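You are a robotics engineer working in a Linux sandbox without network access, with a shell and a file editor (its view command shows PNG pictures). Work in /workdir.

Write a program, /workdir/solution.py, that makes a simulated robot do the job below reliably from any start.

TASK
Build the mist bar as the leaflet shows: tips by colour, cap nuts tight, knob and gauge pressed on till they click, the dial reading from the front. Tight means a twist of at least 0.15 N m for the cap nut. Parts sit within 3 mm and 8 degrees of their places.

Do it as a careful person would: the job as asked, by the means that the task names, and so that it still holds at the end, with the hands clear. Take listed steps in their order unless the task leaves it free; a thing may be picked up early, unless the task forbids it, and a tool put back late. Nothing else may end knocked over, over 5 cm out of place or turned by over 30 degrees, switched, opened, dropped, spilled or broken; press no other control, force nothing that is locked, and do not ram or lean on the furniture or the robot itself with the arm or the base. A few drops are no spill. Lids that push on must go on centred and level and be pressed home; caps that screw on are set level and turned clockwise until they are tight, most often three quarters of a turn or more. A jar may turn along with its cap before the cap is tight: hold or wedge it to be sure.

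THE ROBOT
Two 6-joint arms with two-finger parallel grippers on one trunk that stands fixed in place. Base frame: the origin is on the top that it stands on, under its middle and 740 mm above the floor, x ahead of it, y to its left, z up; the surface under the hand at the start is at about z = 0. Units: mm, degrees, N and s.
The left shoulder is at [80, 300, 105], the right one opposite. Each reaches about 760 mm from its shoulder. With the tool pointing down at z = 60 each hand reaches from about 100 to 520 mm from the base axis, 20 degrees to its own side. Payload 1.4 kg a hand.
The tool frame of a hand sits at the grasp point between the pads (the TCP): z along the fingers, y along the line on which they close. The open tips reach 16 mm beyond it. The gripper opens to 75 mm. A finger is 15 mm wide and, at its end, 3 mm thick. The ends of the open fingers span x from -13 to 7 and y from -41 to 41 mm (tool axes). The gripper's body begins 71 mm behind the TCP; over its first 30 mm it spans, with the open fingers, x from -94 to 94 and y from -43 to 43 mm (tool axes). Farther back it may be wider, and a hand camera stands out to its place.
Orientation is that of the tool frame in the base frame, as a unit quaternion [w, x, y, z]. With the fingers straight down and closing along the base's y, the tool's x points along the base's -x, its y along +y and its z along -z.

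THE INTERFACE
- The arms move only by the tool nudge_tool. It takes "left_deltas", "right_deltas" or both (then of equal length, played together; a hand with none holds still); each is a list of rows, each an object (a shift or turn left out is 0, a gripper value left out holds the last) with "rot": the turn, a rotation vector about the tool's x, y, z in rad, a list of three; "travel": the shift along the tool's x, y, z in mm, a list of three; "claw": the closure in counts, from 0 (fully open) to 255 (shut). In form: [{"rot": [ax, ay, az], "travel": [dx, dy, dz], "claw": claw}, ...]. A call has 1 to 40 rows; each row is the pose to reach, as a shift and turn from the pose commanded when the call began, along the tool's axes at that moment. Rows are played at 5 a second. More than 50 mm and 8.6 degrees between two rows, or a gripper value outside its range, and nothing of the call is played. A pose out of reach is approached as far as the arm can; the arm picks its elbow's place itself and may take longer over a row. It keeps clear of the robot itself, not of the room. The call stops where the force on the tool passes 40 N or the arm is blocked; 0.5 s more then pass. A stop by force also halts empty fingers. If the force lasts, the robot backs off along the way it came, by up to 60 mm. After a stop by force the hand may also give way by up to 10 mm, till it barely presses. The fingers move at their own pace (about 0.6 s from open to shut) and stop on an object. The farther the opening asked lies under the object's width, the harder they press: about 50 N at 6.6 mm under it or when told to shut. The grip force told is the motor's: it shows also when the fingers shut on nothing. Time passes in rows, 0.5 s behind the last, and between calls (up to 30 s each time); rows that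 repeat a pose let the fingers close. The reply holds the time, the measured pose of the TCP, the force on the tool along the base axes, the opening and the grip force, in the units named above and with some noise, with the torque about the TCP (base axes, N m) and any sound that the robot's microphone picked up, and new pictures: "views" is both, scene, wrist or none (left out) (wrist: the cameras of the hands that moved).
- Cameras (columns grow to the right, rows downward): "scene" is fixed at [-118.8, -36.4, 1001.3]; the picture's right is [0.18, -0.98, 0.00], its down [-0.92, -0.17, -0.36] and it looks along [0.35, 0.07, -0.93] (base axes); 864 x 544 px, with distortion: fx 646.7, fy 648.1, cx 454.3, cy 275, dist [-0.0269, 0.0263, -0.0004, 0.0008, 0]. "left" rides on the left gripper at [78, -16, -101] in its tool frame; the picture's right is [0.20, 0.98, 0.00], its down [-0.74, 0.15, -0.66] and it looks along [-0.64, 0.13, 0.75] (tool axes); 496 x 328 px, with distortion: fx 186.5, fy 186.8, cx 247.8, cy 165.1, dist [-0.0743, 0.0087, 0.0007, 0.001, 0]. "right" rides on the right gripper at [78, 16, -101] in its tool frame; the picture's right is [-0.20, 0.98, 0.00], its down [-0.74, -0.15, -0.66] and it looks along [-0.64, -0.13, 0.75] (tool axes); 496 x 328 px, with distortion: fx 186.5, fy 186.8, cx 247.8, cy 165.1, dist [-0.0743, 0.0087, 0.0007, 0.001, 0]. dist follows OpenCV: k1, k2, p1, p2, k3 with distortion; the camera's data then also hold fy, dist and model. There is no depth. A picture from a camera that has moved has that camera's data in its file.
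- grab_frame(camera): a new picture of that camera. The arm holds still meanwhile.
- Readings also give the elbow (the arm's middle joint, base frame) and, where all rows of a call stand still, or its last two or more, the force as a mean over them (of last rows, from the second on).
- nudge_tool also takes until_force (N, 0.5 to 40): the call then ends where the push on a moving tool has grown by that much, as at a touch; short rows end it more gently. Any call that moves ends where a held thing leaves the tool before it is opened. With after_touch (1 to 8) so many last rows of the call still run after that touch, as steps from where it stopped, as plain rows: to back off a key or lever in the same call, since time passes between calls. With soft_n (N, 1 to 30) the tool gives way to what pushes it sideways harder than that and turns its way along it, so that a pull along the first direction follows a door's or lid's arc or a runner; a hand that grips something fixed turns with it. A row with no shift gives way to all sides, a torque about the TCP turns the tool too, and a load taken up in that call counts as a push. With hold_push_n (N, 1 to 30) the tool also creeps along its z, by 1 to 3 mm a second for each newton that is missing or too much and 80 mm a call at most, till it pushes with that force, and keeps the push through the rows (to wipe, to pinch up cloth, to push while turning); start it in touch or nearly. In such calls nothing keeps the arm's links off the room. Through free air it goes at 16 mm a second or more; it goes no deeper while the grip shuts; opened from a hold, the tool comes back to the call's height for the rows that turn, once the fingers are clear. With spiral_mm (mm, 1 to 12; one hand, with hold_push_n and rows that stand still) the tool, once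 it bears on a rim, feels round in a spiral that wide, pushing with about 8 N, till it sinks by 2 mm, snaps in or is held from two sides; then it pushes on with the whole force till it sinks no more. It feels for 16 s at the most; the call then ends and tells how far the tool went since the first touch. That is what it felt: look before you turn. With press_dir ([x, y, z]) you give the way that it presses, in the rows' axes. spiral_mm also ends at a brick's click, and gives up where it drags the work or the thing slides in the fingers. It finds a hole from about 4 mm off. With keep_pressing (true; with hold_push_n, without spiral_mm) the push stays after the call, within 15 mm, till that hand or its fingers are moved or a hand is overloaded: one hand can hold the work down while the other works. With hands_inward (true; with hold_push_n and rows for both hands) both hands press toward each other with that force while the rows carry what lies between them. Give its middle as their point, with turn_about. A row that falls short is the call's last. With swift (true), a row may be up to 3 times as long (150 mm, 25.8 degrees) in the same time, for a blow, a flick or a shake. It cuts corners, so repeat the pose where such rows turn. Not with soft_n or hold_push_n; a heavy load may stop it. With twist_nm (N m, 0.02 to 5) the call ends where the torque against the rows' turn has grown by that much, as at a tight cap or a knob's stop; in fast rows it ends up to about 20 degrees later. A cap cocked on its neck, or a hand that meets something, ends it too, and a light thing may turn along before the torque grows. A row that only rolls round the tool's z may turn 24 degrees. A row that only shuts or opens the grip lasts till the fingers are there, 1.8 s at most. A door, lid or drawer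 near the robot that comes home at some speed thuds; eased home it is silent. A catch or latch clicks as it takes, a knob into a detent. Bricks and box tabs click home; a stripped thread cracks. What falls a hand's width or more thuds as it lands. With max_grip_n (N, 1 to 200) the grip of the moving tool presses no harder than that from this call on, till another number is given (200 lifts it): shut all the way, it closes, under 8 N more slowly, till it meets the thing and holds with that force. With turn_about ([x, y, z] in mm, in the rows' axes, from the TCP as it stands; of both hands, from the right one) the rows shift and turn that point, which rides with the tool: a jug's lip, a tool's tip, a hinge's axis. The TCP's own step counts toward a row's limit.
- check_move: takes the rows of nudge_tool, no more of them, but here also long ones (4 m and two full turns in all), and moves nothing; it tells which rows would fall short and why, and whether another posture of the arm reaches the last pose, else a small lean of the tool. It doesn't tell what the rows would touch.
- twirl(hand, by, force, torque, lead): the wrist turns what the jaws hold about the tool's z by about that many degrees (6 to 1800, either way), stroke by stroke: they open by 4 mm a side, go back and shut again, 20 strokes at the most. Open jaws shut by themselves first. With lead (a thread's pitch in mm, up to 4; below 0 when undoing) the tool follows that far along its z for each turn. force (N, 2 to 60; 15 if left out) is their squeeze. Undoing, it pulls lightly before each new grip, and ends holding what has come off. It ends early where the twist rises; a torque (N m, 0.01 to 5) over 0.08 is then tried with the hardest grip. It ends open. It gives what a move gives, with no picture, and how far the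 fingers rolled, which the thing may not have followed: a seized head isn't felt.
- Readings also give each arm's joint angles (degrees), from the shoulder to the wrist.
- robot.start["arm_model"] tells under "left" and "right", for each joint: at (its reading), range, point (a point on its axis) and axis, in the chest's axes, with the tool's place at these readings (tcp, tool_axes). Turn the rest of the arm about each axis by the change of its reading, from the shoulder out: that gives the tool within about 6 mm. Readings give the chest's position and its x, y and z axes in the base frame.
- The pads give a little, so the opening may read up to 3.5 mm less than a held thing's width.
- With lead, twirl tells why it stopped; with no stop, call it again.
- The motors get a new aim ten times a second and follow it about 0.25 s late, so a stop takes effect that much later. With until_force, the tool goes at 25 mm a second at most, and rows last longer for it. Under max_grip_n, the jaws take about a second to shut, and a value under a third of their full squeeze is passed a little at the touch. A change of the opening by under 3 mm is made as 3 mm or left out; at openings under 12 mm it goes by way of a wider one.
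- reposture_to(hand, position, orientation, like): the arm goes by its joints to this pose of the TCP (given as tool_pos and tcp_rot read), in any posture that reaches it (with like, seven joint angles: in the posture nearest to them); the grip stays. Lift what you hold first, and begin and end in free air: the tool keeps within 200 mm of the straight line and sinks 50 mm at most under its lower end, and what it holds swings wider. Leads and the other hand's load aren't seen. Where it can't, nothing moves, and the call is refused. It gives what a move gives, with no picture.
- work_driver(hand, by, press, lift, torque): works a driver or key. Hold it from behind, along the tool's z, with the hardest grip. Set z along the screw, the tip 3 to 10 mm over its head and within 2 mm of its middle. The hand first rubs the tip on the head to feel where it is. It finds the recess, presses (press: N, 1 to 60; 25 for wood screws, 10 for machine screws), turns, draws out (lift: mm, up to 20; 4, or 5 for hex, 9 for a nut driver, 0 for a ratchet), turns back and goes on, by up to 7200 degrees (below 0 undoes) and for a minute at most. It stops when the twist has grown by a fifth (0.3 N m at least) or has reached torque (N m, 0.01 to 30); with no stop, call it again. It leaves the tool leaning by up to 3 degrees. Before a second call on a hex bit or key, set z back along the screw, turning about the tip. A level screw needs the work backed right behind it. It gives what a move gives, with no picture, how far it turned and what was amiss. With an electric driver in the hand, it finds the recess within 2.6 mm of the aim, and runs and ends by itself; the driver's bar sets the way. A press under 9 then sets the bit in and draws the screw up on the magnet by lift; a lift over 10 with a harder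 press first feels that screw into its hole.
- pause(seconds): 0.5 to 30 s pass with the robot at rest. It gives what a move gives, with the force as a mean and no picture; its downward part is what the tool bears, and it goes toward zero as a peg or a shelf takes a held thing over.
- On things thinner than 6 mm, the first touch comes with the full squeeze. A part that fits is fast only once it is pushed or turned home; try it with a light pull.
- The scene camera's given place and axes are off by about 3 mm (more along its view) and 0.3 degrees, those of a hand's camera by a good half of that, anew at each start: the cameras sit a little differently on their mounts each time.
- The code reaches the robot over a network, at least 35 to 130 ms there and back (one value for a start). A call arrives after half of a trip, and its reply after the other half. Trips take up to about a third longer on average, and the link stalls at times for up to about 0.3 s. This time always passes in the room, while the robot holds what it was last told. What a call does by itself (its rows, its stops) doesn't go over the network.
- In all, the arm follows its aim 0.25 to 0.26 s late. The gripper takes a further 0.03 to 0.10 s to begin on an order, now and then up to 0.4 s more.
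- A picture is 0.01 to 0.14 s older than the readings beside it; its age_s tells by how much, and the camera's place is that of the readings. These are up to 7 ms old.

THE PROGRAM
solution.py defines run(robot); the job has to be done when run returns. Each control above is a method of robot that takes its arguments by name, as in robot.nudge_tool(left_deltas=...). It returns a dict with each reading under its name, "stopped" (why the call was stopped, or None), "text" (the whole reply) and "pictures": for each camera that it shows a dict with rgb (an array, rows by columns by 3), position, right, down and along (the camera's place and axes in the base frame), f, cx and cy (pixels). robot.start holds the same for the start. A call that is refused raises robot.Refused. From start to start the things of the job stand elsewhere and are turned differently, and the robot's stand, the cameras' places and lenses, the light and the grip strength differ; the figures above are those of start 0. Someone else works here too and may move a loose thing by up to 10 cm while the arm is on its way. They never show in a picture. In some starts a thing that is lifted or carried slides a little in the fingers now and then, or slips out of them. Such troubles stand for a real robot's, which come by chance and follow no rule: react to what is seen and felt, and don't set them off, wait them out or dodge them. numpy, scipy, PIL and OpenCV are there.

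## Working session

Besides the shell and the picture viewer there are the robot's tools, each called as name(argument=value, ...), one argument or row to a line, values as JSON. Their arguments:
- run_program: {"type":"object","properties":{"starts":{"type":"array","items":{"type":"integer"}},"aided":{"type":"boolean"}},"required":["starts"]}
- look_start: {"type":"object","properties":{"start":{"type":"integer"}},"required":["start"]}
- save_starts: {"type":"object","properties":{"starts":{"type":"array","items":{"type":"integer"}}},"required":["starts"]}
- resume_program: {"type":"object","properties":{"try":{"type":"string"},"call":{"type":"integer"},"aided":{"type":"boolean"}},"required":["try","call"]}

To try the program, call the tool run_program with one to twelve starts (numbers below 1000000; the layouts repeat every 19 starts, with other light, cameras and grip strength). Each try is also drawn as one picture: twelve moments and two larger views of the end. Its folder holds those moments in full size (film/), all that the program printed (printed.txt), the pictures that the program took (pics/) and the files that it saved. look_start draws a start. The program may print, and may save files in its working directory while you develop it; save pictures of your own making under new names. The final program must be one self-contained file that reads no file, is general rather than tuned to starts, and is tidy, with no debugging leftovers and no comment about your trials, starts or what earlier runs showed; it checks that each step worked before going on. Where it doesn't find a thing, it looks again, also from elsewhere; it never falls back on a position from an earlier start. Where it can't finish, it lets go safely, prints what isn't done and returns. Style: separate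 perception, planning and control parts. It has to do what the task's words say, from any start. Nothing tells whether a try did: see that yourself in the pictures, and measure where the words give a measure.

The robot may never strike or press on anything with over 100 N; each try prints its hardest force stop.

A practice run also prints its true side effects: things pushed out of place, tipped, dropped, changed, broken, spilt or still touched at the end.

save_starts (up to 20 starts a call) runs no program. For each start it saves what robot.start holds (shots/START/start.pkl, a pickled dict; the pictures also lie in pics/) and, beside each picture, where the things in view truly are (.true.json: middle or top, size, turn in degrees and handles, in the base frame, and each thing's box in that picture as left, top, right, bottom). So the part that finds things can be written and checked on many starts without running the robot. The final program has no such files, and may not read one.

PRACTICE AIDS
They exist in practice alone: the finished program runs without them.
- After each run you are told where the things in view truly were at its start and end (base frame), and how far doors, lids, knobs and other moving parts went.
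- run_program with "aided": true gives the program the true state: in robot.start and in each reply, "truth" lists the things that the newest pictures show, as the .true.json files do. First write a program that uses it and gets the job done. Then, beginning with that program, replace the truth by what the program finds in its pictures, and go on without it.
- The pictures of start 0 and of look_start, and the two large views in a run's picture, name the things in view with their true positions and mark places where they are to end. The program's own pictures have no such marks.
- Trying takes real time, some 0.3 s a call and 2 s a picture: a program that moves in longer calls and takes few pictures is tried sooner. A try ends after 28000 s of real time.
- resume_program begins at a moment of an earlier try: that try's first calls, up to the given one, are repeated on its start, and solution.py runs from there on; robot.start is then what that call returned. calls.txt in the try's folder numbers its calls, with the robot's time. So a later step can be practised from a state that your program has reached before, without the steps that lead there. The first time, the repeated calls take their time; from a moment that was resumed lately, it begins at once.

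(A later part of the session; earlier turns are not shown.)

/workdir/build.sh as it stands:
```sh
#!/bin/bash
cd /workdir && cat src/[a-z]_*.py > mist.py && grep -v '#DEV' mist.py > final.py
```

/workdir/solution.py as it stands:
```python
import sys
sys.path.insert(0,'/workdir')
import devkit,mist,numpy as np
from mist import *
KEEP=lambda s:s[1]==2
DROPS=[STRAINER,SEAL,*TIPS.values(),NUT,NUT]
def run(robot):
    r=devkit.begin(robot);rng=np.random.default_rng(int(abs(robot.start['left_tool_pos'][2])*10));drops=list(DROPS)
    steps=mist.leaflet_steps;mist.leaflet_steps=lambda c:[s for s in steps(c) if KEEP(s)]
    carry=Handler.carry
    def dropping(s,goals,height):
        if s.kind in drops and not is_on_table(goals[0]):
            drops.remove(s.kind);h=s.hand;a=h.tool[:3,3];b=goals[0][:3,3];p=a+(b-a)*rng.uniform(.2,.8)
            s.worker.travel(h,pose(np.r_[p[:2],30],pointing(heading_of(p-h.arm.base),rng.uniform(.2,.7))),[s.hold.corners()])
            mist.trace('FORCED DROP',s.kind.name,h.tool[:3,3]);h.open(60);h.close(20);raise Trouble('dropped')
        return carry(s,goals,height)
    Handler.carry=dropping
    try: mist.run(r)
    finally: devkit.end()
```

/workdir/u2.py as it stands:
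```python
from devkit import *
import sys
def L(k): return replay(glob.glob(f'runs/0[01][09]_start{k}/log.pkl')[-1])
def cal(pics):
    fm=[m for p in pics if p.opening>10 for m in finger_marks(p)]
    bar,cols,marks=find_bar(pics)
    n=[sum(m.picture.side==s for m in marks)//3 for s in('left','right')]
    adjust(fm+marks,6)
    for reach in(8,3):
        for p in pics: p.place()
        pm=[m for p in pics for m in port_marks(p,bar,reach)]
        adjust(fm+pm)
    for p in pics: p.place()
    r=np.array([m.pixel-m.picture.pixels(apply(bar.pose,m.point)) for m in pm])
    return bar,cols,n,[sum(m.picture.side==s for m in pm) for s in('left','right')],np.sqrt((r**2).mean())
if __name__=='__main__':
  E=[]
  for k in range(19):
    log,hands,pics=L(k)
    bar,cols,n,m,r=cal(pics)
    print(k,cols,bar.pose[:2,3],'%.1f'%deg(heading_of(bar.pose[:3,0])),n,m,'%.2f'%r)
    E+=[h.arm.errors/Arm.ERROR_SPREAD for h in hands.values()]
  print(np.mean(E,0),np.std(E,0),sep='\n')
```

```bash
cd /workdir; cat src/h_skills.py src/i_handling.py src/j_job.py
```

```text
# =============================================================================
# Control: looking around, taking parts and putting them in
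# =============================================================================

# Where the left hand looks from, as x, y, z, yaw and tilt; the right hand mirrors them.
INNER_VIEWS = [(260, 300, 135, 0, 0), (230, 120, 135, 0, 0), (200, 150, 135, -100, 0), (200, 0, 130, -90, 0),
               (260, -10, 125, 35, 8)]
OUTER_VIEWS = [(320, 0, 120, -30, 10), (340, 110, 130, 0, 0), (340, 190, 130, -85, -8), (330, 330, 135, 15, 0),
               (320, 480, 130, 10, 10), (240, 490, 135, 70, 0), (170, 420, 125, 100, 0)]
VIEW_CHANGES = [(0, 0, 0, 0, 0), (-45, 35, -10, 30, 0), (30, -35, 0, -30, 10), (-70, -20, -10, -40, -10)]
PARKED = 230, 360, 140, 20, 0


def view_pose(hand, x, y, z, yaw, tilt):
    side = np.sign(hand.arm.base[1])
    return pose((x, side * y, z), pointing(side * rad(yaw), rad(tilt)))


def view_poses(hand, views, change):
    return [view_pose(hand, *view) for view in np.add(views, change)]


class Worker:
    """Moves the two hands over the table, one at a time."""

    def __init__(self, robot):
        self.hands = [Hand(robot, side) for side in ("left", "right")]
        self.scene = Scene([hand.arm for hand in self.hands])
        self.planner = Planner(self.scene, [hand.arm for hand in self.hands])
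        self.busy, self.view_changes = None, itertools.cycle(VIEW_CHANGES)

    def hand_of(self, arm):
        return next(hand for hand in self.hands if hand.arm is arm)

    def travel(self, hand, tool, held=(), **options):
        """Takes the hand over the things on the table to above a pose, after parking the other hand."""
        other = next(each for each in self.hands if each is not hand)
        if self.busy is other:
            self.travel(other, view_pose(other, *PARKED))
        self.busy = hand
        if above(hand.tool, held)[2, 3] > hand.tool[2, 3] + 6:
            hand.glide(above(hand.tool, held), 100)
        solids = self.scene.solids() + arm_solids(other.arm, other.joints, other.opening)
        end = hand.arm.solve(above(tool, held))
        path = route(hand.arm, hand.joints, end, solids)
        hand.follow(path + hand.aim_for(end) - end, 200, **options)

    def views(self, hand, tools, opening=0):
        """Pictures from those of some tool poses that have room."""
        pictures = []
        for tool in tools:
            reached = hand.arm.tool(hand.arm.solve(tool))
            if self.scene.on_table(tool[:3, 3], 50) and room_around(hand.arm, reached[None], (0,), self.scene.solids())[0] > 15:
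                with contextlib.suppress(Trouble):
                    self.travel(hand, tool, opening=opening, look=True)
                    pictures.append(hand.look())
        return pictures

    def survey(self):
        """Looks over the whole table, calibrates the arms and finds the things. Tells whether the bar was found."""
        scene, pictures = self.scene, [hand.look() for hand in self.hands]
        for change in itertools.islice(self.view_changes, len(VIEW_CHANGES)):
            for hand in self.hands:
                tools = view_poses(hand, INNER_VIEWS, change)
                pictures += self.views(hand, tools[:1], 75) + self.views(hand, tools[1:2], 20) + self.views(hand, tools[2:])
            if scene.calibrate(pictures):
                scene.leaflet = find_leaflet(top_view(pictures, 3, scene.robot_solids + scene.bar.solids()))
            for hand, order in zip(self.hands[::-1], (1, -1)):
                pictures += self.views(hand, view_poses(hand, OUTER_VIEWS[::order], change))
            if scene.calibrate(pictures) and min(scene.port_sightings(hand.arm) for hand in self.hands) >= 8:
                trace('sightings', [scene.port_sightings(hand.arm) for hand in self.hands], 'bar yaw %.1f' % deg(heading_of(scene.bar.pose[:, 0])))  #DEV
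                scene.find_fixtures(pictures)
                scene.find_parts(pictures)
                scene.refine_calibration(pictures)
                return True
        return False

    def look_again(self):
        """Forgets where the loose parts were and finds them anew, each time from other places. Returns the pictures."""
        scene, pictures = self.scene, []
        change = next(self.view_changes)
        for hand in sorted(self.hands, key=lambda hand: hand is not self.busy):
            pictures += self.views(hand, view_poses(hand, INNER_VIEWS + OUTER_VIEWS, change))
        scene.find_fixtures(pictures)
        scene.find_parts(pictures)
        return pictures

    def park(self):
        with contextlib.suppress(Trouble):
            if self.busy:
                self.travel(self.busy, view_pose(self.busy, *PARKED))


# =============================================================================
# Control: taking a part and putting it in its place
# =============================================================================

class Handler:
    """Carries out one move of one part."""

    HOVER = 2.5          # height over a rim from which the part is aimed
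    PROBE = 5.0          # how far the aim goes under a rim; the soft arm turns that into about 3 N
    CAUGHT = 2.5         # depth under the rim that shows that the part has found its way in
    NUT_TORQUE = 0.25    # N m; well over what counts as tight
    LEAST_STROKES = 9    # quarter turns that a cap nut takes before it can be home

    def __init__(self, worker, move):
        self.worker, self.scene, self.move = worker, worker.scene, move
        self.hand, self.kind, self.hold = worker.hand_of(move.arm), move.part.kind, None
        self.view = None  # the last picture with a good view of the part where it lay

    # ---- Taking, carrying and putting down

    def arrive(self, tool, held=(), opening=None):
        self.worker.travel(self.hand, tool, held, opening=opening)
        self.hand.relax()

    def sighted(self, reach):
        """The part, where the newest good view of it shows it."""
        part, solids = self.move.part, self.scene.solids(without=self.move.part)
        if nearest_views([self.hand.look()], part.middle, solids, 1):
            self.view = self.hand.look()
        return located(part, [self.view], solids, reach) if self.view else part

    def track(self, tool, reach=6):
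        """The grasp, following the part to where the hand's camera shows it."""
        case('track', self)  #DEV
        part, seen = self.move.part, self.sighted(reach)
        trace('   track %.2f' % seen.score, local(self.hand, seen.middle - part.middle), truth(self.kind, seen.middle), None if self.view is self.hand.look() else 'old')  #DEV
        if seen.score < FAIR_SCORE:
            raise Trouble(f"the {self.kind.name} is not where it was")
        tool, part.pose = seen.pose @ inverse(part.pose) @ tool, seen.pose
        return tool

    def feel_floor(self, tool):
        """The grasp, corrected in height by touching what the part rests on, if the fingertips come that near to it."""
        hand, part = self.hand, self.move.part
        floor, solids = self.scene.floor_at(part.middle), self.scene.solids(without=part)
        gap = apply(tool, FINGERTIP)[:, 2].min() - floor
        if gap > 10 or room_around(hand.arm, raised(tool, 1 - gap)[None], (self.move.opening,), solids)[0] < 0.5:
            return tool
        hand.glide(raised(tool, 3 - gap), 40)
        hand.inch(hand.tool[:3, 3], (tool[2, 3] - gap - 7 - hand.tool[2, 3]) * Z_AXIS, SHOULDER, 4)
        error = np.clip(apply(hand.tool, FINGERTIP)[:, 2].min() - floor, -4, 4)
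        trace('  floor', round(gap, 1), 'err %.1f' % error, hand.reply[hand.side + '_force'])  #DEV
        part.pose = raised(part.pose, error)
        return raised(tool, error)

    def approach(self):
        """Brings the open fingers round the part."""
        hand = self.hand
        self.arrive(self.move.grasp, opening=self.move.opening)
        tool = self.track(self.move.grasp)
        hand.glide(raised(tool, 22), 100, look=True)
        tool = self.feel_floor(self.track(tool))
        for attempt in range(6):
            miss = tool[:3, 3] - hand.tool[:3, 3]
            if attempt and norm(miss[:2]) < 1.2 and abs(miss[2]) < 0.7:
                break
            if norm(miss) > 4:
                hand.glide(tool, look=True)
            else:
                hand.inch(hand.tool[:3, 3], miss, SHOULDER + WRIST, look=True)
            tool = self.track(tool, 4)
        trace('  take tries', attempt, 'miss', miss)  #DEV

    def take(self):
        hand, part = self.hand, self.move.part
        self.approach()
        hand.close(self.kind.grip.force)
        if abs(hand.opening - self.kind.grip.width + 1) > 3.5:
            raise Trouble(f"the fingers did not close on the {self.kind.name}")
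        case('closed', self)  #DEV
        self.hold = Hold(hand.look(), self.sighted(4))
        trace('  closed %.1f' % hand.opening, 'mid', apply(self.hold.frame, self.kind.shape.middle), truth(self.kind, part.middle))  #DEV
        self.scene.loose.remove(part)
        hand.glide(raised(hand.tool, 30), 60, look=True)
        self.check_hold()
        if part.keyed:
            self.hold.frame = self.hold.frame @ flat_pose(0, 0, needle_turn([(hand.look(), self.held_pose())]))

    @property
    def holding(self):
        return self.hold is not None and self.hand.opening > self.kind.grip.width / 3

    def check_hold(self):
        """Makes sure that the part is still held, and follows any slip."""
        if not self.holding:
            raise Trouble(f"the {self.kind.name} has slipped out of the fingers")
        case('slip', self)  #DEV
        self.hold.follow_slip(self.hand.look(), self.scene.solids())

    def held_pose(self):
        """The part's pose in the newest picture."""
        case('held', self)  #DEV
        frame = self.hold.seen_in(self.hand.look(), self.scene.solids()) if self.holding else None
        if frame is None:
            raise Trouble(f"the {self.kind.name} is not seen in the fingers")
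        return frame

    def release_for(self, goals):
        """The best tool pose that brings the part, as it is held now, to one of some poses."""
        options = [self.worker.planner.release(self.move.part, self.hand.arm, inverse(self.hold.frame), goal)
                   for goal in goals]
        cost, tool = min([NO_WAY] + options, key=cost_of)
        if tool is None or not np.isfinite(cost):
            raise Trouble(f"the {self.kind.name} can't be set down the way it is held")
        return tool

    def carry(self, goals, height):
        """Brings the part to a height above one of some poses. Returns the tool's pose for setting it there."""
        for _ in range(3):
            tool, before = self.release_for(goals), self.hold.frame
            self.arrive(raised(tool, height), [self.hold.corners()])
            self.check_hold()
            if angle_between(before[:3, 2], self.hold.frame[:3, 2]) < rad(2):
                break
        trace('  carry', yt(tool), calls())  #DEV
        tool = shifted(tool, tool[:3, :3] @ (before - self.hold.frame)[:3, 3])
        self.hand.glide(raised(tool, height), 80, look=True)
        return tool

    def put_down(self, goals):
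        """Sets the part on the table, at one of some poses."""
        hand = self.hand
        tool = self.carry(goals, 10)
        hand.glide(raised(tool, 3), 40)
        hand.inch(hand.tool[:3, 3], (tool[2, 3] - 5 - hand.tool[2, 3]) * Z_AXIS, SHOULDER, 4)
        expected = Part(self.kind, hand.tool @ self.hold.frame)
        self.let_go()
        pictures = [hand.look()]
        hand.glide(above(hand.tool), 100, look=True)
        pictures.append(hand.look())
        part = self.scene.examine(self.kind, expected.middle, pictures, likely_axis=expected.axis)
        trace('  put down', round(part.score, 2), part.axis, truth(self.kind, part.middle))  #DEV
        if part.score < FAIR_SCORE:
            raise Trouble(f"the {self.kind.name} did not stay where it was put")
        self.scene.add_loose(part, pictures)

    def let_go(self):
        """Opens the fingers, at first just enough for the part to settle between them, and draws them off."""
        self.hold = None
        self.hand.ease()
        for spare in (1.5, 8) if self.hand.opening > 2 else ():
            self.hand.open(self.kind.grip.width + spare)
        self.hand.glide(raised(self.hand.tool, 24), 60, look=True)

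    def give_up(self):
        """Frees the hand after a trouble: what it still holds goes back onto the table."""
        with contextlib.suppress(Trouble):
            self.hand.ease()
        for goals in self.worker.planner.resting_places(self.move.part) if self.holding else []:
            with contextlib.suppress(Trouble):
                if self.holding:
                    return self.put_down(goals)
        with contextlib.suppress(Trouble):
            self.let_go()

    # ---- Fitting

    def miss(self, port):
        """The part's foot, and the way from there to the middle of the rim, as the newest picture shows them."""
        frame = self.held_pose()
        mouth = self.scene.mouth(self.hand.look(), port, [(self.kind.shape, frame)])
        self.shown = frame, mouth  #DEV
        return frame[:3, 3], mouth + self.kind.fit.entry * Z_AXIS - frame[:3, 3]

    @property
    def depth(self):
        """How far the part's foot is under the rim."""
        return self.kind.fit.entry - (self.hand.tool @ self.hold.frame)[2, 3]

    def level_axes(self):
        """Level directions along and across the camera's line of sight."""
        across = unit(self.hand.tool[:3, 1] * (1, 1, 0))
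        return np.array([np.cross(across, Z_AXIS), across])

    def touch_down(self, port, aside, tolerance=0.45):
        """Aims at the rim's middle, or `aside` it, and lowers the part till it rests."""
        hand = self.hand
        for attempt in range(8):
            foot, miss = self.miss(port)
            falling = hand.slopes(foot)[SHOULDER[0]]
            across = (miss + aside @ self.level_axes() - falling * miss[2] / falling[2]) * (1, 1, 0)
            hovering = abs(miss[2] + self.HOVER) < 1.2
            if hovering and norm(across) < tolerance * (1 + attempt / 6) or attempt == 7:
                break
            if hovering and norm(across) < 2.5:
                hand.inch(foot, across, WRIST, look=True)
            else:
                hand.inch(foot, across + (miss[2] + self.HOVER) * Z_AXIS, SHOULDER + WRIST, look=True)
        trace('   hover', attempt, local(hand, miss), 'lean %.0f' % deg(angle_between(self.shown[0][:3, 2], Z_AXIS)), truth(self.kind, apply(self.shown[0], self.kind.shape.middle) - self.shown[1] + self.scene.port(port)[:3, 3] * (1, 1, 0), hand))  #DEV
        hand.inch(foot, (miss[2] - self.PROBE - 2 * (not self.hold.height_known)) * Z_AXIS, SHOULDER, 3)

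    def back_off(self, port):
        """Lifts the part off the rim on which it stands, after noting how high it sits in the fingers."""
        foot, miss = self.miss(port)
        self.hold.stands_at(self.hand.look(), self.held_pose(), foot[2] + miss[2])
        trace('   rim z %.1f' % miss[2], 'then', local(self.hand, self.miss(port)[1]), truth(self.kind, apply(self.shown[0], self.kind.shape.middle) - self.shown[1] + self.scene.port(port)[:3, 3] * (1, 1, 0), self.hand))  #DEV
        self.hand.inch(foot, self.HOVER * Z_AXIS, SHOULDER, look=True)

    def engage(self, port):
        """Gets the part started in or on its place. Tells whether that worked."""
        hand, fit = self.hand, self.kind.fit
        self.carry([self.move.goal], fit.entry - fit.seat + 10)
        hand.glide(shifted(hand.tool, self.miss(port)[1] + 5 * Z_AXIS), 40, look=True)
        search = HoleSearch()
        for _ in range(8):
            if not self.hold.height_known:
                self.touch_down(port, np.array([0, 4.0]), 1.0)
                self.back_off(port)
            self.touch_down(port, search.next_place())
            if 0.7 < self.depth < self.CAUGHT + 1:
                hand.wiggle()
            trace('  peck %.1f' % self.depth, hand.reply[hand.side + '_force'])  #DEV
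            if self.depth > self.CAUGHT:
                return True
            search.rule_out(self.level_axes() @ -self.miss(port)[1])
            shot(self, port)  #DEV
            if self.depth < 0.7:
                self.back_off(port)
            else:
                hand.inch(hand.tool[:3, 3], (self.depth + self.HOVER) * Z_AXIS, SHOULDER, look=True)
        self.hold.height_known = False
        return False

    def sink(self):
        """Lowers the engaged part as far as the fingers allow."""
        hand, fit = self.hand, self.kind.fit
        for attempt in range(4):
            short = fit.entry - fit.release - self.depth
            if short < 1 + attempt / 2:
                trace('  sunk', attempt, '%.1f' % short, 'tips %.1f' % apply(hand.tool, FINGERTIP)[:, 2].min(), truth(self.kind, apply(hand.tool @ self.hold.frame, self.kind.shape.middle), hand))  #DEV
                return
            hand.glide(raised(hand.tool, -short - 2), 15)
            if attempt:
                hand.wiggle()
        raise Trouble(f"the {self.kind.name} jams")

    def snap_home(self, clicks):
        """Presses the engaged part till the hand has heard more than so many clicks."""
        self.hand.glide(raised(self.hand.tool, self.depth + self.kind.fit.seat - self.kind.fit.entry), 15)
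        for force in (5, 10, 15, 19, 23, 27, 31, 34):
            if self.hand.clicks > clicks:
                trace('  snapped before', force, yaw_of(self.kind, self.hand.tool[:3, 3]))  #DEV
                return
            self.hand.press(force)
        if self.hand.clicks == clicks:
            raise Trouble(f"the {self.kind.name} does not click")

    def stroke_from(self, tool, axis):
        """Joint readings that turn the tool anticlockwise about the upright z of a frame."""
        return self.hand.arm.solve(np.array([axis @ flat_pose(0, 0, angle) @ inverse(axis) @ tool for angle in STROKE]))

    def set_on_thread(self, port):
        """Lowers the cap nut over the tip and turns it backward, so that it drops onto its thread.

        Returns the joint readings of that backward stroke.
        """
        hand, fit = self.hand, self.kind.fit
        self.carry([self.move.goal], fit.entry - fit.seat + 32)
        for height in (28, 12, 3):
            hand.glide(shifted(hand.tool, self.miss(port)[1] + height * Z_AXIS), 40, look=True)
        foot, miss = self.miss(port)
        axis = pose(foot + miss + (fit.release - fit.entry) * Z_AXIS)
        stroke = self.stroke_from(shifted(hand.tool, axis[:3, 3] - foot), axis)
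        hand.follow(hand.pushing(stroke[:1], 2), 15)
        hand.follow(hand.pushing(stroke, 2))
        if self.depth < self.CAUGHT + 1:
            hand.wiggle()
        trace('  depth %.1f' % self.depth, truth(self.kind, axis[:3, 3] + 12 * Z_AXIS, hand))  #DEV
        if self.depth < self.CAUGHT + 1:
            raise Trouble("the cap nut does not drop onto its thread")
        self.hold = None
        return stroke

    def binds_in(self, stroke):
        """Turns the cap nut clockwise with a fresh grip. Tells whether it met the full torque or threw the fingers off."""
        hand = self.hand
        hand.ease()
        hand.open(self.kind.grip.width + 9)
        hand.follow(stroke[np.abs(stroke - hand.joints).sum(1).argmin():])
        hand.close(45)
        try:
            hand.follow(hand.pushing(stroke[::-1], 2), twist_nm=self.NUT_TORQUE)
        except Stopped as stop:
            if "torque" not in str(stop) and "left the tool" not in str(stop):
                raise
            trace('   turned %.0f' % deg(hand.joints[5] - stroke[-1, 5]), hand.opening, yaw_of(self.kind, self.move.goal[:3, 3]))  #DEV
            return True
        if len(stroke) < 7: trace('   short lag %.1f' % deg(hand.aim - hand.joints)[5], hand.opening, yaw_of(self.kind, self.move.goal[:3, 3]))  #DEV
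        return False

    def screw_tight(self, stroke, least_strokes):
        """Turns the cap nut, stroke by stroke, till it binds twice in a row or three times in all."""
        binds = []
        for count in range(20):
            binds.append(self.binds_in(stroke[-3:] if any(binds[-1:]) else stroke) and count >= least_strokes)
            if count < 1 or count > 10: trace('  stroke', count, self.hand.tool[:3, 3], yt(self.hand.tool), truth(self.kind, self.move.goal[:3, 3] + 12 * Z_AXIS, self.hand), yaw_of(self.kind, self.move.goal[:3, 3]), heard(self.hand))  #DEV
            if self.hand.opening < self.kind.grip.width / 2 and not binds[-1]:
                raise Trouble("the fingers have lost the cap nut")
            if sum(binds[-2:]) == 2 or sum(binds) == 3 or self.hand.opening < self.kind.grip.width / 2:
                return
        raise Trouble("the cap nut does not get tight")

    def screw_on(self):
        """Tightens a cap nut that stands on its port already."""
        move = self.move
        move.grasp = move.part.pose @ inverse(move.goal) @ move.release
        self.approach()
        axis = pose(move.part.pose[:3, 3])
        self.screw_tight(self.stroke_from(raised(self.hand.tool, self.kind.fit.release - axis[2, 3]), axis), 0)
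        self.scene.loose.remove(move.part)
        self.let_go()

    def install(self, port):
        """Puts the part in or on a port in the way that its kind takes."""
        clicks = self.hand.clicks
        if self.kind is NUT:
            self.screw_tight(self.set_on_thread(port), self.LEAST_STROKES)
        elif not any(self.engage(port) for _ in range(2)):
            raise Trouble(f"the {self.kind.name} does not go in")
        elif self.kind in FASTENED:
            self.snap_home(clicks)
        else:
            self.sink()
        self.let_go()


# =============================================================================
# The job
# =============================================================================

MOVES_PER_STEP = 10


def leaflet_steps(patch_colours):
    """The steps in the leaflet's order, each a kind of part and its port."""
    tips = [TIPS[colour] for colour in patch_colours]
    nozzles = [step for kinds in ([STRAINER] * 3, [SEAL] * 3, tips, [NUT] * 3) for step in zip(kinds, NOZZLE_PORTS)]
    return nozzles + [(SPOOL, VALVE_PORT), (KNOB, VALVE_PORT), (GAUGE, GAUGE_PORT)]


def is_home(part):
    return part is not None and part.pose[2, 3] < part.kind.fit.seat + 3


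def try_move(worker, move, port):
    """Carries out a move. Tells whether the part was fitted (True), put down (None) or met with trouble (False)."""
    handler = Handler(worker, move)
    trace(move.part.kind.name, port, handler.hand.side, yt(move.grasp), yt(move.release), 'cost %.1f' % move.cost, move.part.middle, '->', move.goal[:3, 3], 'call', calls())  #DEV
    try:
        if move.part.kind is NUT and flat_distance(move.part.middle, move.goal[:3, 3]) < 5 and not is_on_table(move.goal):
            handler.screw_on()
            return True
        handler.take()
        if is_on_table(move.goal):
            return handler.put_down([move.goal])
        handler.install(port)
        return True
    except Trouble as trouble:
        print(f"Trying again, as {trouble}.")
        trace('TROUBLE', trouble, calls())  #DEV
        worker.planner.failures.append(move)
        handler.give_up()
        return False


def do_step(worker, kind, port):
    """Brings one part to its port, finding it anew after any trouble. Tells whether it is seen to be home."""
    scene = worker.scene
    for _ in range(MOVES_PER_STEP):
        move = worker.planner.next_move(kind, scene.seat_of(kind, port))
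        if not move: trace('NO MOVE', kind.name, [(p.middle, p.axis) for p in scene.loose if p.kind is kind])  #DEV
        fitted_now = try_move(worker, move, port) if move else False
        if fitted_now is None:
            continue
        if fitted_now: snap(worker.busy, [(kind.shape, scene.seat_of(kind, port))], scene.port(port)[:3, 3] + (0, 0, 10), 'home'); trace('  home?', truth(kind, apply(scene.seat_of(kind, port), kind.shape.middle), worker.busy), yaw_of(kind, scene.port(port)[:3, 3]))  #DEV
        if fitted_now and is_home(scene.seen_on(port, kind, [worker.busy.look()])):
            return True
        trace('LOOK AGAIN', calls())  #DEV
        pictures = worker.look_again()
        part = scene.find_on(port, kind, pictures)
        if is_home(part) and (fitted_now or kind not in FASTENED):
            return True
        if part:
            scene.loose.append(part)
    return False


def run(robot):
    worker = Worker(robot)
    if not worker.survey():
        print("Not done: the bar was not found.")
        return
    blocked = set()
    for kind, port in leaflet_steps(worker.scene.patch_colours):
        if port not in blocked and do_step(worker, kind, port):
            worker.scene.stacks[port].append(Part(kind, worker.scene.seat_of(kind, port)))
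        else:
            blocked.add(port)
            print(f"Not done: the {kind.name} on port {port + 1} from the left.")
    worker.park()
```

```bash
cd /workdir; cat zc.py u6.py y3.py tr.sh; cat devkit.py | head -150; cat dev_solution.py; cp -r src bak/src_0700
```

```text
# replay of look_again: zc.py run [call ...]
import sys,re
from devkit import *
def looks(run):
    lines=open(f'runs/{run}/log.txt',errors='ignore').read().split('\n')
    return [int(l.split()[-1]) for l in lines if l.startswith('LOOK AGAIN')]
def again(run,lo):
    log=load(f'runs/{run}/log.pkl');H={s:Hand(Fake(log[0][2]),s) for s in('left','right')};state=None
    notes=[n for n in pickle.load(open(f'runs/{run}/notes.pkl','rb')) if 'scene' in n]
    for n in notes:
        H[n['side']].arm.errors=n['errors']
        if n['call']<=lo: state=n['scene']
    sc=scene_from(state,[h.arm for h in H.values()]);pics=[]
    hi=min([c for c in looks(run) if c>lo]+[n['call']-3 for n in notes if n['call']>lo]+[len(log)])
    for i in range(lo,hi):
        n,k,o=log[i];h=H[k['hand']];h.take_in(o)
        if h.picture: h.picture.call=i;pics.append(h.picture)
    return sc,pics,merged_truth([(0,0,{'truth':o.get('truth')}) for _,_,o in log[lo:hi]])
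if __name__=='__main__':
    mist.trace=lambda *a:None if not os.environ.get("V") else print(*a)
    run=sys.argv[1]
    for lo in list(map(int,sys.argv[2:])) or looks(run):
        t0=time.time();sc,pics,T=again(run,lo);sc.find_fixtures(pics);sc.find_parts(pics);out=[]
        for f in sc.loose:
            tr=[t for t in T if NAME.get(t['name']) is f.kind];t=min(tr,key=lambda t:norm(f.middle-t['centre'])) if tr else None
            e=norm(f.middle-t['centre']) if t else 999;lean=deg(np.arccos(f.axis[2].clip(-1,1)))
            if e>3 or f.score<1.2 or lean>5 or t['tilt']>5:
                S=sc.solids(f);ss=[sight(v,f.kind.shape,f.pose,S+v.gripper(),1) for v in nearest_views(pics,f.middle,S,5)]
                out.append('%s %.2f %s e%.0f L%.0f/%s '%(f.kind.name,f.score,f.middle.round(),e,lean,t and t['tilt'])+' '.join('%.1f+%.1f'%(s.edge_score,s.colour_score) for s in ss if s))
        print(run,lo,len(pics),'%.0fs'%(time.time()-t0),'missing',[k.name for k in KINDS if sc.missing(k)],*out,sep='\n    ' if 0 else ' | ',flush=True)
from u3 import *
def scene_of(k):
    log,hands,pics=L(k)
    sc=Scene([h.arm for h in hands.values()]);sc.calibrate(pics);sc.find_fixtures(pics);sc.find_parts(pics);sc.refine_calibration(pics)
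    return log,hands,pics,sc
if __name__=='__main__':
  for k in map(int,sys.argv[1:]):
    t0=time.time();log,hands,pics,sc=scene_of(k);T=merged_truth(log);out=[];E=[]
    for kd in KINDS:
        if sc.missing(kd): out.append('MISSING '+kd.name)
    for f in sc.loose:
        tr=[t for t in T if NAME.get(t['name']) is f.kind]
        t=min(tr,key=lambda t:norm(f.middle-t['centre']));e=f.middle-t['centre'];E.append(e)
        lean=deg(np.arccos(f.axis[2].clip(-1,1)))
        if norm(e+(1,0,0))>2.2 or f.score<1.15 or lean>5 or t['tilt']: out.append('%s %.2f (%.1f %.1f %.1f)'%(f.kind.name,f.score,*e)+(' L%.0f/%d'%(lean,t['tilt']) if lean>5 or t['tilt'] else ''))
    print(k,'%.0fs'%(time.time()-t0),np.mean(E,0),np.std(E,0),' | '.join(out),flush=True)
    pickle.dump(dict(errors={s:h.arm.errors for s,h in hands.items()},bar=sc.bar.pose,leaf=sc.leaflet.pose,boards=[(b.pose,BOARD_LAYOUTS.index(b.layout)) for b in sc.boards],parts=[(KINDS.index(p.kind),p.pose) for p in sc.loose],bare=sc.bare_table,start={a:b for a,b in log[0][2].items()}),open(f'tmp/scene{k}.pkl','wb'))
# planner: all steps on cached scenes + random dropped parts
import sys
from devkit import *
mist.trace=lambda *a:None
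rng=np.random.default_rng(0)
for k in map(int,sys.argv[1:]):
    hands,sc=cached_scene(k);pl=Planner(sc,[h.arm for h in hands.values()]);out=[];t0=time.time()
    for kind,port in leaflet_steps(sc.patch_colours):
        n=0
        while True:
            m=pl.next_move(kind,sc.seat_of(kind,port));n+=1
            if m is None or n>4: out.append('NONE '+kind.name);break
            sc.loose.remove(m.part)
            if is_on_table(m.goal): sc.loose.append(Part(kind,m.goal,1.5));continue
            sc.stacks[port].append(Part(kind,m.goal));out.append('%s%d%s:%.0f'%(kind.name[:3],port,'+'*(n-1),m.cost));break
    print(k,'%.0fs'%(time.time()-t0),*out,flush=True)
#!/bin/bash
# troubles with the move they belong to; $1 = run glob, $2 = lines of context
for d in runs/$1; do echo "== $d $(grep -a '^sightings' $d/log.txt)"; grep -v "torque grew" $d/log.txt | awk -v n=${2:-1} '/^[a-z ]+ [0-4] (left|right)/{m=$0} {b[NR]=$0} /TROUBLE|NO MOVE/{print m; for(i=NR-n;i<=NR;i++) print "    " b[i]}' | cut -c1-${3:-190}; done
"""development only: recording wrapper, replay helpers, drawing"""
import pickle,os,time,glob
import numpy as np,cv2
import mist
from mist import *
from mont import mont
np.set_printoptions(precision=2,suppress=True,linewidth=190)
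class Rec:
    def __init__(s,robot): s.r=robot;s.start=robot.start;s.log=[];s.Refused=robot.Refused;s.f=open('rgb.bin','wb');s.note('start',{},robot.start)
    def note(s,name,k,o):
        o=dict(o)
        if o.get('pictures'):
            o['pictures']={c:dict(v) for c,v in o['pictures'].items()}
            for v in o['pictures'].values():
                a=np.ascontiguousarray(v['rgb']);v['rgb']=(s.f.tell(),a.shape);s.f.write(a.tobytes())
        s.log.append((name,k,o))
    def __getattr__(s,name):
        def f(**k):
            if len(s.log)>Dev.cap: raise SystemError('too many calls')
            o=getattr(s.r,name)(**k);s.note(name,{a:b for a,b in k.items() if 'deltas' not in a}|{'hand':k.get('hand') or ('left' if 'left_deltas' in k else 'right')},o);return o
        return f
    def save(s,name='log.pkl'): s.f.close();pickle.dump(s.log,open(name,'wb'))
    def truth(s): return merged_truth(s.log)
def load(path):
    log=pickle.load(open(path,'rb'));b=os.path.dirname(path)+'/rgb.bin'
    if os.path.exists(b):
        m=np.memmap(b,'u1','r')
        for n,k,o in log:
            for v in (o.get('pictures') or {}).values():
                at,sh=v['rgb'];v['rgb']=np.asarray(m[at:at+int(np.prod(sh))]).reshape(sh)
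    return log
NAME={'green strainer':STRAINER,'black seal':SEAL,'cap nut':NUT,'brass valve spool':SPOOL,'orange valve knob':KNOB,'pressure gauge':GAUGE,**{c+' spray tip':TIPS[c] for c in TIPS}}
def merged_truth(log):
    T=[]
    for n,k,o in log:
        for t in o.get('truth') or []:
            T=[u for u in T if not(u['name']==t['name'] and (norm(np.array(u['centre'])-t['centre'])<8 or t['name'] not in('green strainer','black seal','cap nut')))]+[t]
    return T
class Fake:
    def __init__(s,start): s.start=start
def replay(path):
    log=load(path);hands={h:Hand(Fake(log[0][2]),h) for h in('left','right')};pics=[]
    for h in hands.values(): h.picture.side=h.side;h.picture.call=0;pics.append(h.picture)
    for i,(n,k,o) in enumerate(log[1:],1):
        if 'left_tool_pos' in o:
            h=hands[k['hand']];h.take_in(o)
            if h.picture: h.picture.side=h.side;h.picture.call=i;pics.append(h.picture)
    return log,hands,pics
def draw(p,items,s=3,around=None,size=40,flip=True):
    im=cv2.resize(np.clip(p.rgb[...,::-1]*(125/p.table_colour[1]),0,255).astype('u1'),None,fx=s,fy=s,interpolation=cv2.INTER_CUBIC)
    for solid,T in items:
        if not p.lens.shows(p.pixels(apply(T,solid.middle)),-30): continue
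        for u in outline_of(p,solid,T,[]).pixels: cv2.circle(im,tuple(int(v) for v in np.round(((u+.5)*s-.5)*8)),4,(255,0,255),-1,cv2.LINE_AA,3)
    if around is not None:
        c=p.pixels(around).round().astype(int).clip(size,[495-size,327-size]);im=im[(c[1]-size)*s:(c[1]+size)*s,(c[0]-size)*s:(c[0]+size)*s]
    return im[::-1,::-1] if flip else im
def rim_fit(items):
    """items: (picture, shape, frame, others); prints dr,dz per rim"""
    from collections import defaultdict
    A=defaultdict(list)
    for p,sh,F,oth in items:
        o=outline_of(p,sh,F,oth)
        if len(o.pixels)<8: continue
        off,w=edge_offsets(p,o.pixels,o.normals,2.0)
        rr=norm(o.points[:,:2],axis=1);rad_=np.c_[unit(o.points[:,:2]),0*rr]
        jr=((p.pixels(apply(F,o.points+.01*rad_))-o.pixels)*o.normals).sum(1)/.01
        jz=((p.pixels(apply(F,o.points+.01*Z_AXIS))-o.pixels)*o.normals).sum(1)/.01
        for i in range(len(rr)):
            m=np.flatnonzero((abs(sh.profile[:,0]-rr[i])<1e-3)&(abs(sh.profile[:,1]-o.points[i,2])<1e-3))
            if len(m): A['rim',*map(float,sh.profile[m[0]])].append((jr[i],jz[i],off[i],w[i]))
            else: A['side',float(round(rr[i])),0].append((jr[i],0,off[i],w[i]))
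    for k,a in sorted(A.items()):
        a=np.array(a);x=np.zeros(2)
        for _ in range(10):
            w=a[:,3]/(1+((a[:,2]-a[:,:2]@x)/.5)**2);N=a[:,:2].T@(w[:,None]*a[:,:2])+.01*np.eye(2);x=np.linalg.solve(N,a[:,:2].T@(w*a[:,2]))
        if len(a)>20: print('   ',k,'n',len(a),'w%.2f'%a[:,3].mean(),'dr,dz',x)
def cached_scene(k):
    d=pickle.load(open(f'/workdir/tmp/scene{k}.pkl','rb'));hands={h:Hand(Fake(d['start']),h) for h in('left','right')}
    for s,h in hands.items(): h.arm.errors=d['errors'][s];h.arm.side=s
    sc=Scene([h.arm for h in hands.values()])
    sc.bar=Fixture([(b,pose()) for b in BAR_BLOCKS]+list(zip(PORT_SHAPES,map(pose,PORT_PLACES))),d['bar']);sc.leaflet=Fixture([(LEAFLET_BLOCK,pose())],d['leaf'])
    sc.boards=[Fixture(BOARD_BLOCKS+BOARD_LAYOUTS[i].pegs,p,BOARD_LAYOUTS[i]) for p,i in d['boards']];sc.loose=[Part(KINDS[i],p,1.5) for i,p in d['parts']];sc.bare_table=d['bare'];sc.patch_colours=TIP_COLOURS
    return hands,sc
def yt(T):
    yaw=heading_of(np.cross(T[:3,1],Z_AXIS));z=T[:3,2]
    return '%d/%d'%(round(deg(yaw)),round(deg(np.arctan2(z[:2]@(np.cos(yaw),np.sin(yaw)),-z[2]))))
def truth_of(r,kind,near):
    T=[t for t in (r.log[-1][2].get('truth') or []) if NAME.get(t['name']) is kind]
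    if not T: return None
    t=min(T,key=lambda t:norm(np.array(t['centre'])-near));return t
def tstr(r,kind,near):
    t=truth_of(r,kind,near)
    return 'T?' if t is None or norm(np.array(t['centre'])-near)>40 else 'T%s t%d z%s'%(np.round(np.array(t['centre'])-near,1).tolist(),t['tilt'],t['foot_top_z'])

AIMS=[]
def log_aims():
    old=Hand.play
    def play(s,path,*a,**k):
        before=s.joints.copy();ok=old(s,path,*a,**k);r=s.reply
        AIMS.append(dict(side=s.side,before=before,aim=np.array(path[-1]),q=s.joints.copy(),F=r[s.side+'_force'],M=r.get(s.side+'_mean force'),T=r[s.side+'_ft_torque'],ok=ok,k=list(k),t=r['time_s'],n=len(path)))
        return ok
    Hand.play=play

class Replay:
    Refused=RuntimeError
    def __init__(s,path): s.log=load(path);s.start=s.log[0][2];s.i=0
    def __getattr__(s,name):
        def f(**k):
            s.i+=1;assert s.log[s.i][0]==name,(s.i,name,s.log[s.i][0]);return s.log[s.i][2]
        return f
def calibrated(path,n=27):
    log,hands,pics=replay(path);sv=[p for p in pics if p.call<n]
    sc=Scene([h.arm for h in hands.values()]);sc.calibrate(sv);sc.find_fixtures(sv);sc.find_parts(sv);sc.refine_calibration(sv)
    return log,hands,{p.call:p for p in pics},sc

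class Dev: r=None;log=None;shots=[];cap=1300;notes=[]
def trace(*a): print(*[x for x in a if x is not None],file=Dev.log,flush=True)
def local(hand,v):
    y=unit(hand.tool[:3,1]*(1,1,0));x=np.cross(y,Z_AXIS);return '(%.1f %.1f %.1f)'%(v@x,v@y,v[2])
def truth(kind,near,hand=None):
    t=truth_of(Dev.r,kind,near)
    if t is None or norm(np.array(t['centre'])-near)>40: return 'T?'
    d=np.array(t['centre'])-near
    return 'T%s t%d z%d-%d'%(local(hand,d-(1.3,.3,0)) if hand else '(%.1f %.1f %.1f)'%tuple(d),t['tilt'],*t['foot_top_z'])
def snap(hand,items,c,tag):
    im=np.ascontiguousarray(draw(hand.look(),items,4,c,36));cv2.putText(im,tag,(3,18),0,.7,(0,255,255),1,cv2.LINE_AA);Dev.shots.append(im)
def shot(h,port): snap(h.hand,[(h.kind.shape,h.shown[0])],h.shown[0][:3,3],h.kind.name[:6]+' %d'%len(Dev.r.log))
def keep(tag,**k): Dev.notes.append(pickle.loads(pickle.dumps(dict(tag=tag,call=len(Dev.r.log)-1,**k))))
def calls(): return len(Dev.r.log)
def yaw_of(kind,near):
    t=truth_of(Dev.r,kind,near);return t and 'yaw %d'%t['yaw']
def heard(hand): return hand.reply['text'].partition('heard:')[2].split('\n')[0]
def begin(robot):
    Dev.r=Rec(robot);Dev.log=open('log.txt','w')
    for f in(trace,local,truth,shot,snap,yt,calls,yaw_of,heard,keep): setattr(mist,f.__name__,f)
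    return Dev.r
def end():
    Dev.r.save();pickle.dump(Dev.notes,open('notes.pkl','wb'))
    if Dev.shots: mont(Dev.shots,10,'shots.png',s=.5)

def holds(run):
    """each hold of a run: dict with kind, note, and the list of (picture, note, truth)"""
    log=load(f'/workdir/runs/{run}/log.pkl');notes=pickle.load(open(f'/workdir/runs/{run}/notes.pkl','rb'));out=[]
    def pic(h,i):
        while not (log[i][2].get('pictures') or {}).get(h.side): i-=1
        h.take_in(log[i][2]);h.picture.call=i;return h.picture
    for n in notes:
        if n['tag']=='hold':
            h=Hand(Fake(log[0][2]),n['side']);h.arm.errors=n['errors'];kind=KINDS[n['kind']]
            sc=Scene([h.arm]);sc.bar=Fixture([(b,pose()) for b in BAR_BLOCKS]+list(zip(PORT_SHAPES,map(pose,PORT_PLACES))),n['bar'])
import sys
sys.path.insert(0,'/workdir')
import devkit,mist
def run(robot):
    r=devkit.begin(robot)
    try: mist.run(r)
    finally: devkit.end()
```

View /workdir/start0/pics/000_scene.png

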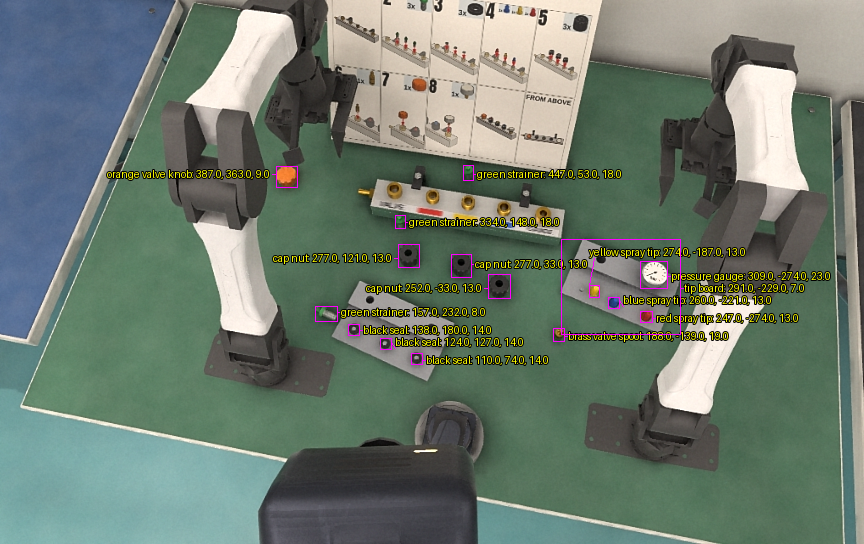

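```bash
cd /workdir; ./build.sh; export OMP_NUM_THREADS=1; (python u6.py 0 1 2 3 4 5 6 7 8 9 > tmp/u6a.txt 2>&1 &) ; python u6.py 10 11 12 13 14 15 16 17 18 > tmp/u6b.txt 2>&1; sleep 25; grep -v socket tmp/u6a.txt tmp/u6b.txt | cut -c1-220; cat u3.py | head -20
```

```text
tmp/u6a.txt:Traceback (most recent call last):
tmp/u6a.txt:  File "/workdir/u6.py", line 8, in <module>
tmp/u6a.txt:    t0=time.time();log,hands,pics,sc=scene_of(k);T=merged_truth(log);out=[];E=[]
tmp/u6a.txt:                                     ~~~~~~~~^^^
tmp/u6a.txt:  File "/workdir/u6.py", line 4, in scene_of
tmp/u6a.txt:    sc=Scene([h.arm for h in hands.values()]);sc.calibrate(pics);sc.find_fixtures(pics);sc.find_parts(pics);sc.refine_calibration(pics)
tmp/u6a.txt:                                                                                        ~~~~~~~~~~~~~^^^^^^
tmp/u6a.txt:  File "/workdir/mist.py", line 1232, in find_parts
tmp/u6a.txt:    self.add_loose(part, pictures)
tmp/u6a.txt:    ~~~~~~~~~~~~~~^^^^^^^^^^^^^^^^
tmp/u6a.txt:  File "/workdir/mist.py", line 1253, in add_loose
tmp/u6a.txt:                            ~~~~~~~~~~~~~~~^^^^^^^^^^^^^^^^^^
tmp/u6a.txt:    ^^^^^
tmp/u6a.txt:NameError: name 'trace' is not defined. Did you mean: 'frame'? Or did you forget to import 'trace'?
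tmp/u6b.txt:Traceback (most recent call last):
tmp/u6b.txt:  File "/workdir/u6.py", line 8, in <module>
tmp/u6b.txt:    t0=time.time();log,hands,pics,sc=scene_of(k);T=merged_truth(log);out=[];E=[]
tmp/u6b.txt:                                     ~~~~~~~~^^^
tmp/u6b.txt:  File "/workdir/u6.py", line 4, in scene_of
tmp/u6b.txt:    sc=Scene([h.arm for h in hands.values()]);sc.calibrate(pics);sc.find_fixtures(pics);sc.find_parts(pics);sc.refine_calibration(pics)
tmp/u6b.txt:                                                                                        ~~~~~~~~~~~~~^^^^^^
tmp/u6b.txt:  File "/workdir/mist.py", line 1232, in find_parts
tmp/u6b.txt:    self.add_loose(part, pictures)
tmp/u6b.txt:    ~~~~~~~~~~~~~~^^^^^^^^^^^^^^^^
tmp/u6b.txt:  File "/workdir/mist.py", line 1253, in add_loose
tmp/u6b.txt:                            ~~~~~~~~~~~~~~~^^^^^^^^^^^^^^^^^^
tmp/u6b.txt:    ^^^^^
tmp/u6b.txt:NameError: name 'trace' is not defined. Did you mean: 'frame'? Or did you forget to import 'trace'?
from u2 import *
BGR={'table':(70,110,60),'grey':(170,160,160),'white':(255,255,255),'black':(0,0,0),'steel':(110,100,100),'green':(0,255,0),'orange':(0,130,255),'red':(0,0,255),'blue':(255,60,0),'yellow':(0,255,255),'brass':(20,140,170)}
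C=np.array([BGR[c] for c in COLOURS],'f4')
def tv_image(v): return (v@C+(1-v.sum(-1,keepdims=True))*np.array([120,0,120])).clip(0,255).astype('u1')[::-1,::-1]
if __name__=='__main__':
    ims=[]
    for k in sys.argv[1:]:
        log,hands,pics=L(k);bar,*_=cal(pics)
        t=time.time()
        for h in(4,15,24): ims.append(tv_image(top_view(pics,h,bar.solids())))
        print(time.time()-t)
    mont(ims[0::3]+ims[1::3]+ims[2::3],len(ims)//3,'tmp/m.png')
```

```bash
cd /workdir; sed -i '1a mist.trace=lambda *a:None' u6.py; head -3 u6.py; export OMP_NUM_THREADS=1; (python u6.py 0 1 2 3 4 5 6 7 8 9 > tmp/u6a.txt 2>&1 &) ; python u6.py 10 11 12 13 14 15 16 17 18 > tmp/u6b.txt 2>&1; sleep 30; cat tmp/u6a.txt tmp/u6b.txt | cut -c1-220
```

```text
from u3 import *
mist.trace=lambda *a:None
def scene_of(k):
0 17s [-0.96  1.04 -0.31] [0.41 0.91 0.23] strainer 0.96 (-1.4 3.7 -0.2) L83/83
1 19s [-1.56  0.17 -0.33] [0.52 1.02 0.24] strainer 1.43 (-2.4 -1.8 -0.6) | spool 1.09 (-2.0 0.5 -0.3) | strainer 1.08 (-2.5 2.7 -0.6)
2 18s [-1.27 -0.3  -0.33] [0.81 0.44 0.24] 
3 19s [-1.04  0.14 -0.33] [0.49 0.4  0.24] strainer 1.08 (-1.6 1.0 -0.6)
4 20s [-1.08 -0.18 -0.32] [0.64 0.38 0.25] spool 1.24 (-2.9 -1.4 -0.1) L90/90
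5 20s [-1.21 -1.07 -0.33] [1.34 1.25 0.24] spool 1.09 (-3.7 -2.7 -0.2) | strainer 1.07 (-4.2 3.2 -0.6)
6 24s [-0.66 -0.71 -0.32] [0.59 0.47 0.25] spool 1.02 (-2.6 -1.5 -0.1) L90/90
7 20s [-0.93 -0.67 -0.33] [0.74 0.48 0.24] strainer 1.02 (-2.5 -0.2 -0.6)
8 17s [-1.67  0.69 -0.33] [0.44 0.43 0.24] 
9 19s [-1.17  0.05 -0.33] [0.46 0.39 0.24] 
10 16s [-1.51  0.29 -0.33] [0.3  0.49 0.24] 
11 24s [-1.08  1.58 -0.33] [0.52 0.33 0.24] cap nut 1.42 (-0.1 2.0 -0.6) | cap nut 1.33 (-0.8 2.1 -0.6) | strainer 1.14 (-0.8 1.8 -0.6) | strainer 1.10 (-0.7 1.5 -0.6)
12 18s [-1.18  0.1  -0.33] [0.42 0.4  0.24] 
13 21s [-1.89 -0.2  -0.33] [0.8  0.62 0.24] gauge 1.78 (-3.2 0.3 -0.2) | spool 1.17 (-3.4 -0.3 -0.2)
14 23s [-0.54 -0.23 -0.33] [0.71 0.47 0.24] seal 1.15 (0.3 0.2 -0.1) | spool 1.10 (-2.7 -0.1 -0.2)
15 23s [-0.38 -0.57 -0.33] [0.42 0.36 0.24] 
16 20s [-1.08 -0.44 -0.33] [0.47 0.42 0.24] strainer 1.56 (-1.6 -0.4 -0.6) L0/2
17 19s [-1.15  0.71 -0.33] [0.74 0.43 0.24] 
18 24s [-1.29 -0.64 -0.33] [0.39 0.6  0.24] 
```

```bash
cd /workdir; export OMP_NUM_THREADS=1; (python y3.py 0 1 2 3 4 5 6 7 8 9 > tmp/y3a.txt 2>&1 &) ; python y3.py 10 11 12 13 14 15 16 17 18 > tmp/y3b.txt 2>&1; sleep 20; cat tmp/y3a.txt tmp/y3b.txt | cut -c1-220
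```

```text
0 11s str1:2 str2:8 str3+:2 sea1:1 sea2:2 sea3:2 red1:9 yel2:4 blu3:6 cap1:0 cap2:1 cap3:1 spo0:2 kno0:0 gau4:0
1 8s str1:2 str2:3 str3:10 sea1:2 sea2:2 sea3:1 red1:6 yel2:3 blu3:6 cap1:1 cap2:1 cap3:0 spo0:2 kno0:1 gau4:0
2 9s str1:1 str2:1 str3:5 sea1:1 sea2:1 sea3:2 red1:10 yel2:6 blu3:6 cap1:0 cap2:0 cap3:0 spo0:1 kno0:0 gau4:0
3 8s str1:1 str2:1 str3:2 sea1:1 sea2:1 sea3:2 red1:5 yel2:5 blu3:4 cap1:0 cap2:0 cap3:1 spo0:2 kno0:1 gau4:0
4 16s str1:2 str2:3 str3:9 sea1:2 sea2:2 sea3:2 red1:6 yel2:4 blu3:5 cap1:1 cap2:1 cap3:0 spo0++:2 kno0:1 gau4:0
5 9s str1:2 str2:3 str3:6 sea1:2 sea2:3 sea3:3 red1:7 yel2:4 blu3:6 cap1:1 cap2:1 cap3:0 spo0:3 kno0:1 gau4:0
6 17s str1:1 str2:2 str3:3 sea1:1 sea2:2 sea3:2 red1+:3 yel2:3 blu3:6 cap1:0 cap2:1 cap3:1 spo0+:1 kno0:0 gau4:1
7 8s str1:2 str2:4 str3:11 sea1:2 sea2:2 sea3:5 red1:5 yel2:3 blu3:3 cap1:1 cap2:1 cap3:0 spo0:5 kno0:1 gau4:0
8 9s str1:2 str2:4 str3:10 sea1:1 sea2:1 sea3:2 red1:4 yel2:3 blu3:3 cap1:0 cap2:0 cap3:0 spo0:2 kno0:1 gau4:0
10 8s str1:1 str2:1 str3:1 sea1:1 sea2:1 sea3:1 red1:5 yel2:3 blu3:5 cap1:1 cap2:0 cap3:0 spo0:2 kno0:3 gau4:0
11 10s str1:1 str2:1 str3:13 sea1:1 sea2:1 sea3:1 red1:5 yel2:6 blu3:4 cap1:0 cap2:0 cap3:0 spo0:1 kno0:0 gau4:0
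12 10s str1:1 str2:2 str3:1 sea1:1 sea2:1 sea3:2 red1:7 yel2:6 blu3:7 cap1:0 cap2:1 cap3:1 spo0:1 kno0:1 gau4:0
13 8s str1:1 str2:1 str3:5 sea1:1 sea2:1 sea3:1 red1:5 yel2:5 blu3:5 cap1:0 cap2:0 cap3:0 spo0:3 kno0:2 gau4:0
14 9s str1:1 str2:2 str3:2 sea1:1 sea2:2 sea3:3 red1:9 yel2:6 blu3:4 cap1:0 cap2:1 cap3:1 spo0:2 kno0:0 gau4:1
15 9s str1:2 str2:2 str3:4 sea1:2 sea2:2 sea3:4 red1:8 yel2:3 blu3:5 cap1:1 cap2:1 cap3:0 spo0:1 kno0:0 gau4:0
16 9s str1:1 str2:2 str3:10 sea1:1 sea2:2 sea3:3 red1:7 yel2:3 blu3:4 cap1:0 cap2:1 cap3:0 spo0:5 kno0:0 gau4:0
17 8s str1:2 str2:1 str3:10 sea1:2 sea2:2 sea3:5 red1:5 yel2:4 blu3:5 cap1:1 cap2:1 cap3:0 spo0:5 kno0:1 gau4:0
18 9s str1:1 str2:1 str3:2 sea1:1 sea2:1 sea3:1 red1:3 yel2:5 blu3:5 cap1:0 cap2:0 cap3:0 spo0:1 kno0:1 gau4:0
```

```bash
cd /workdir; cp dev_solution.py solution.py; df -h . | tail -1; du -sh runs
```

```text
/dev/vda        252G   13G   69G  16% /
12G	runs
```

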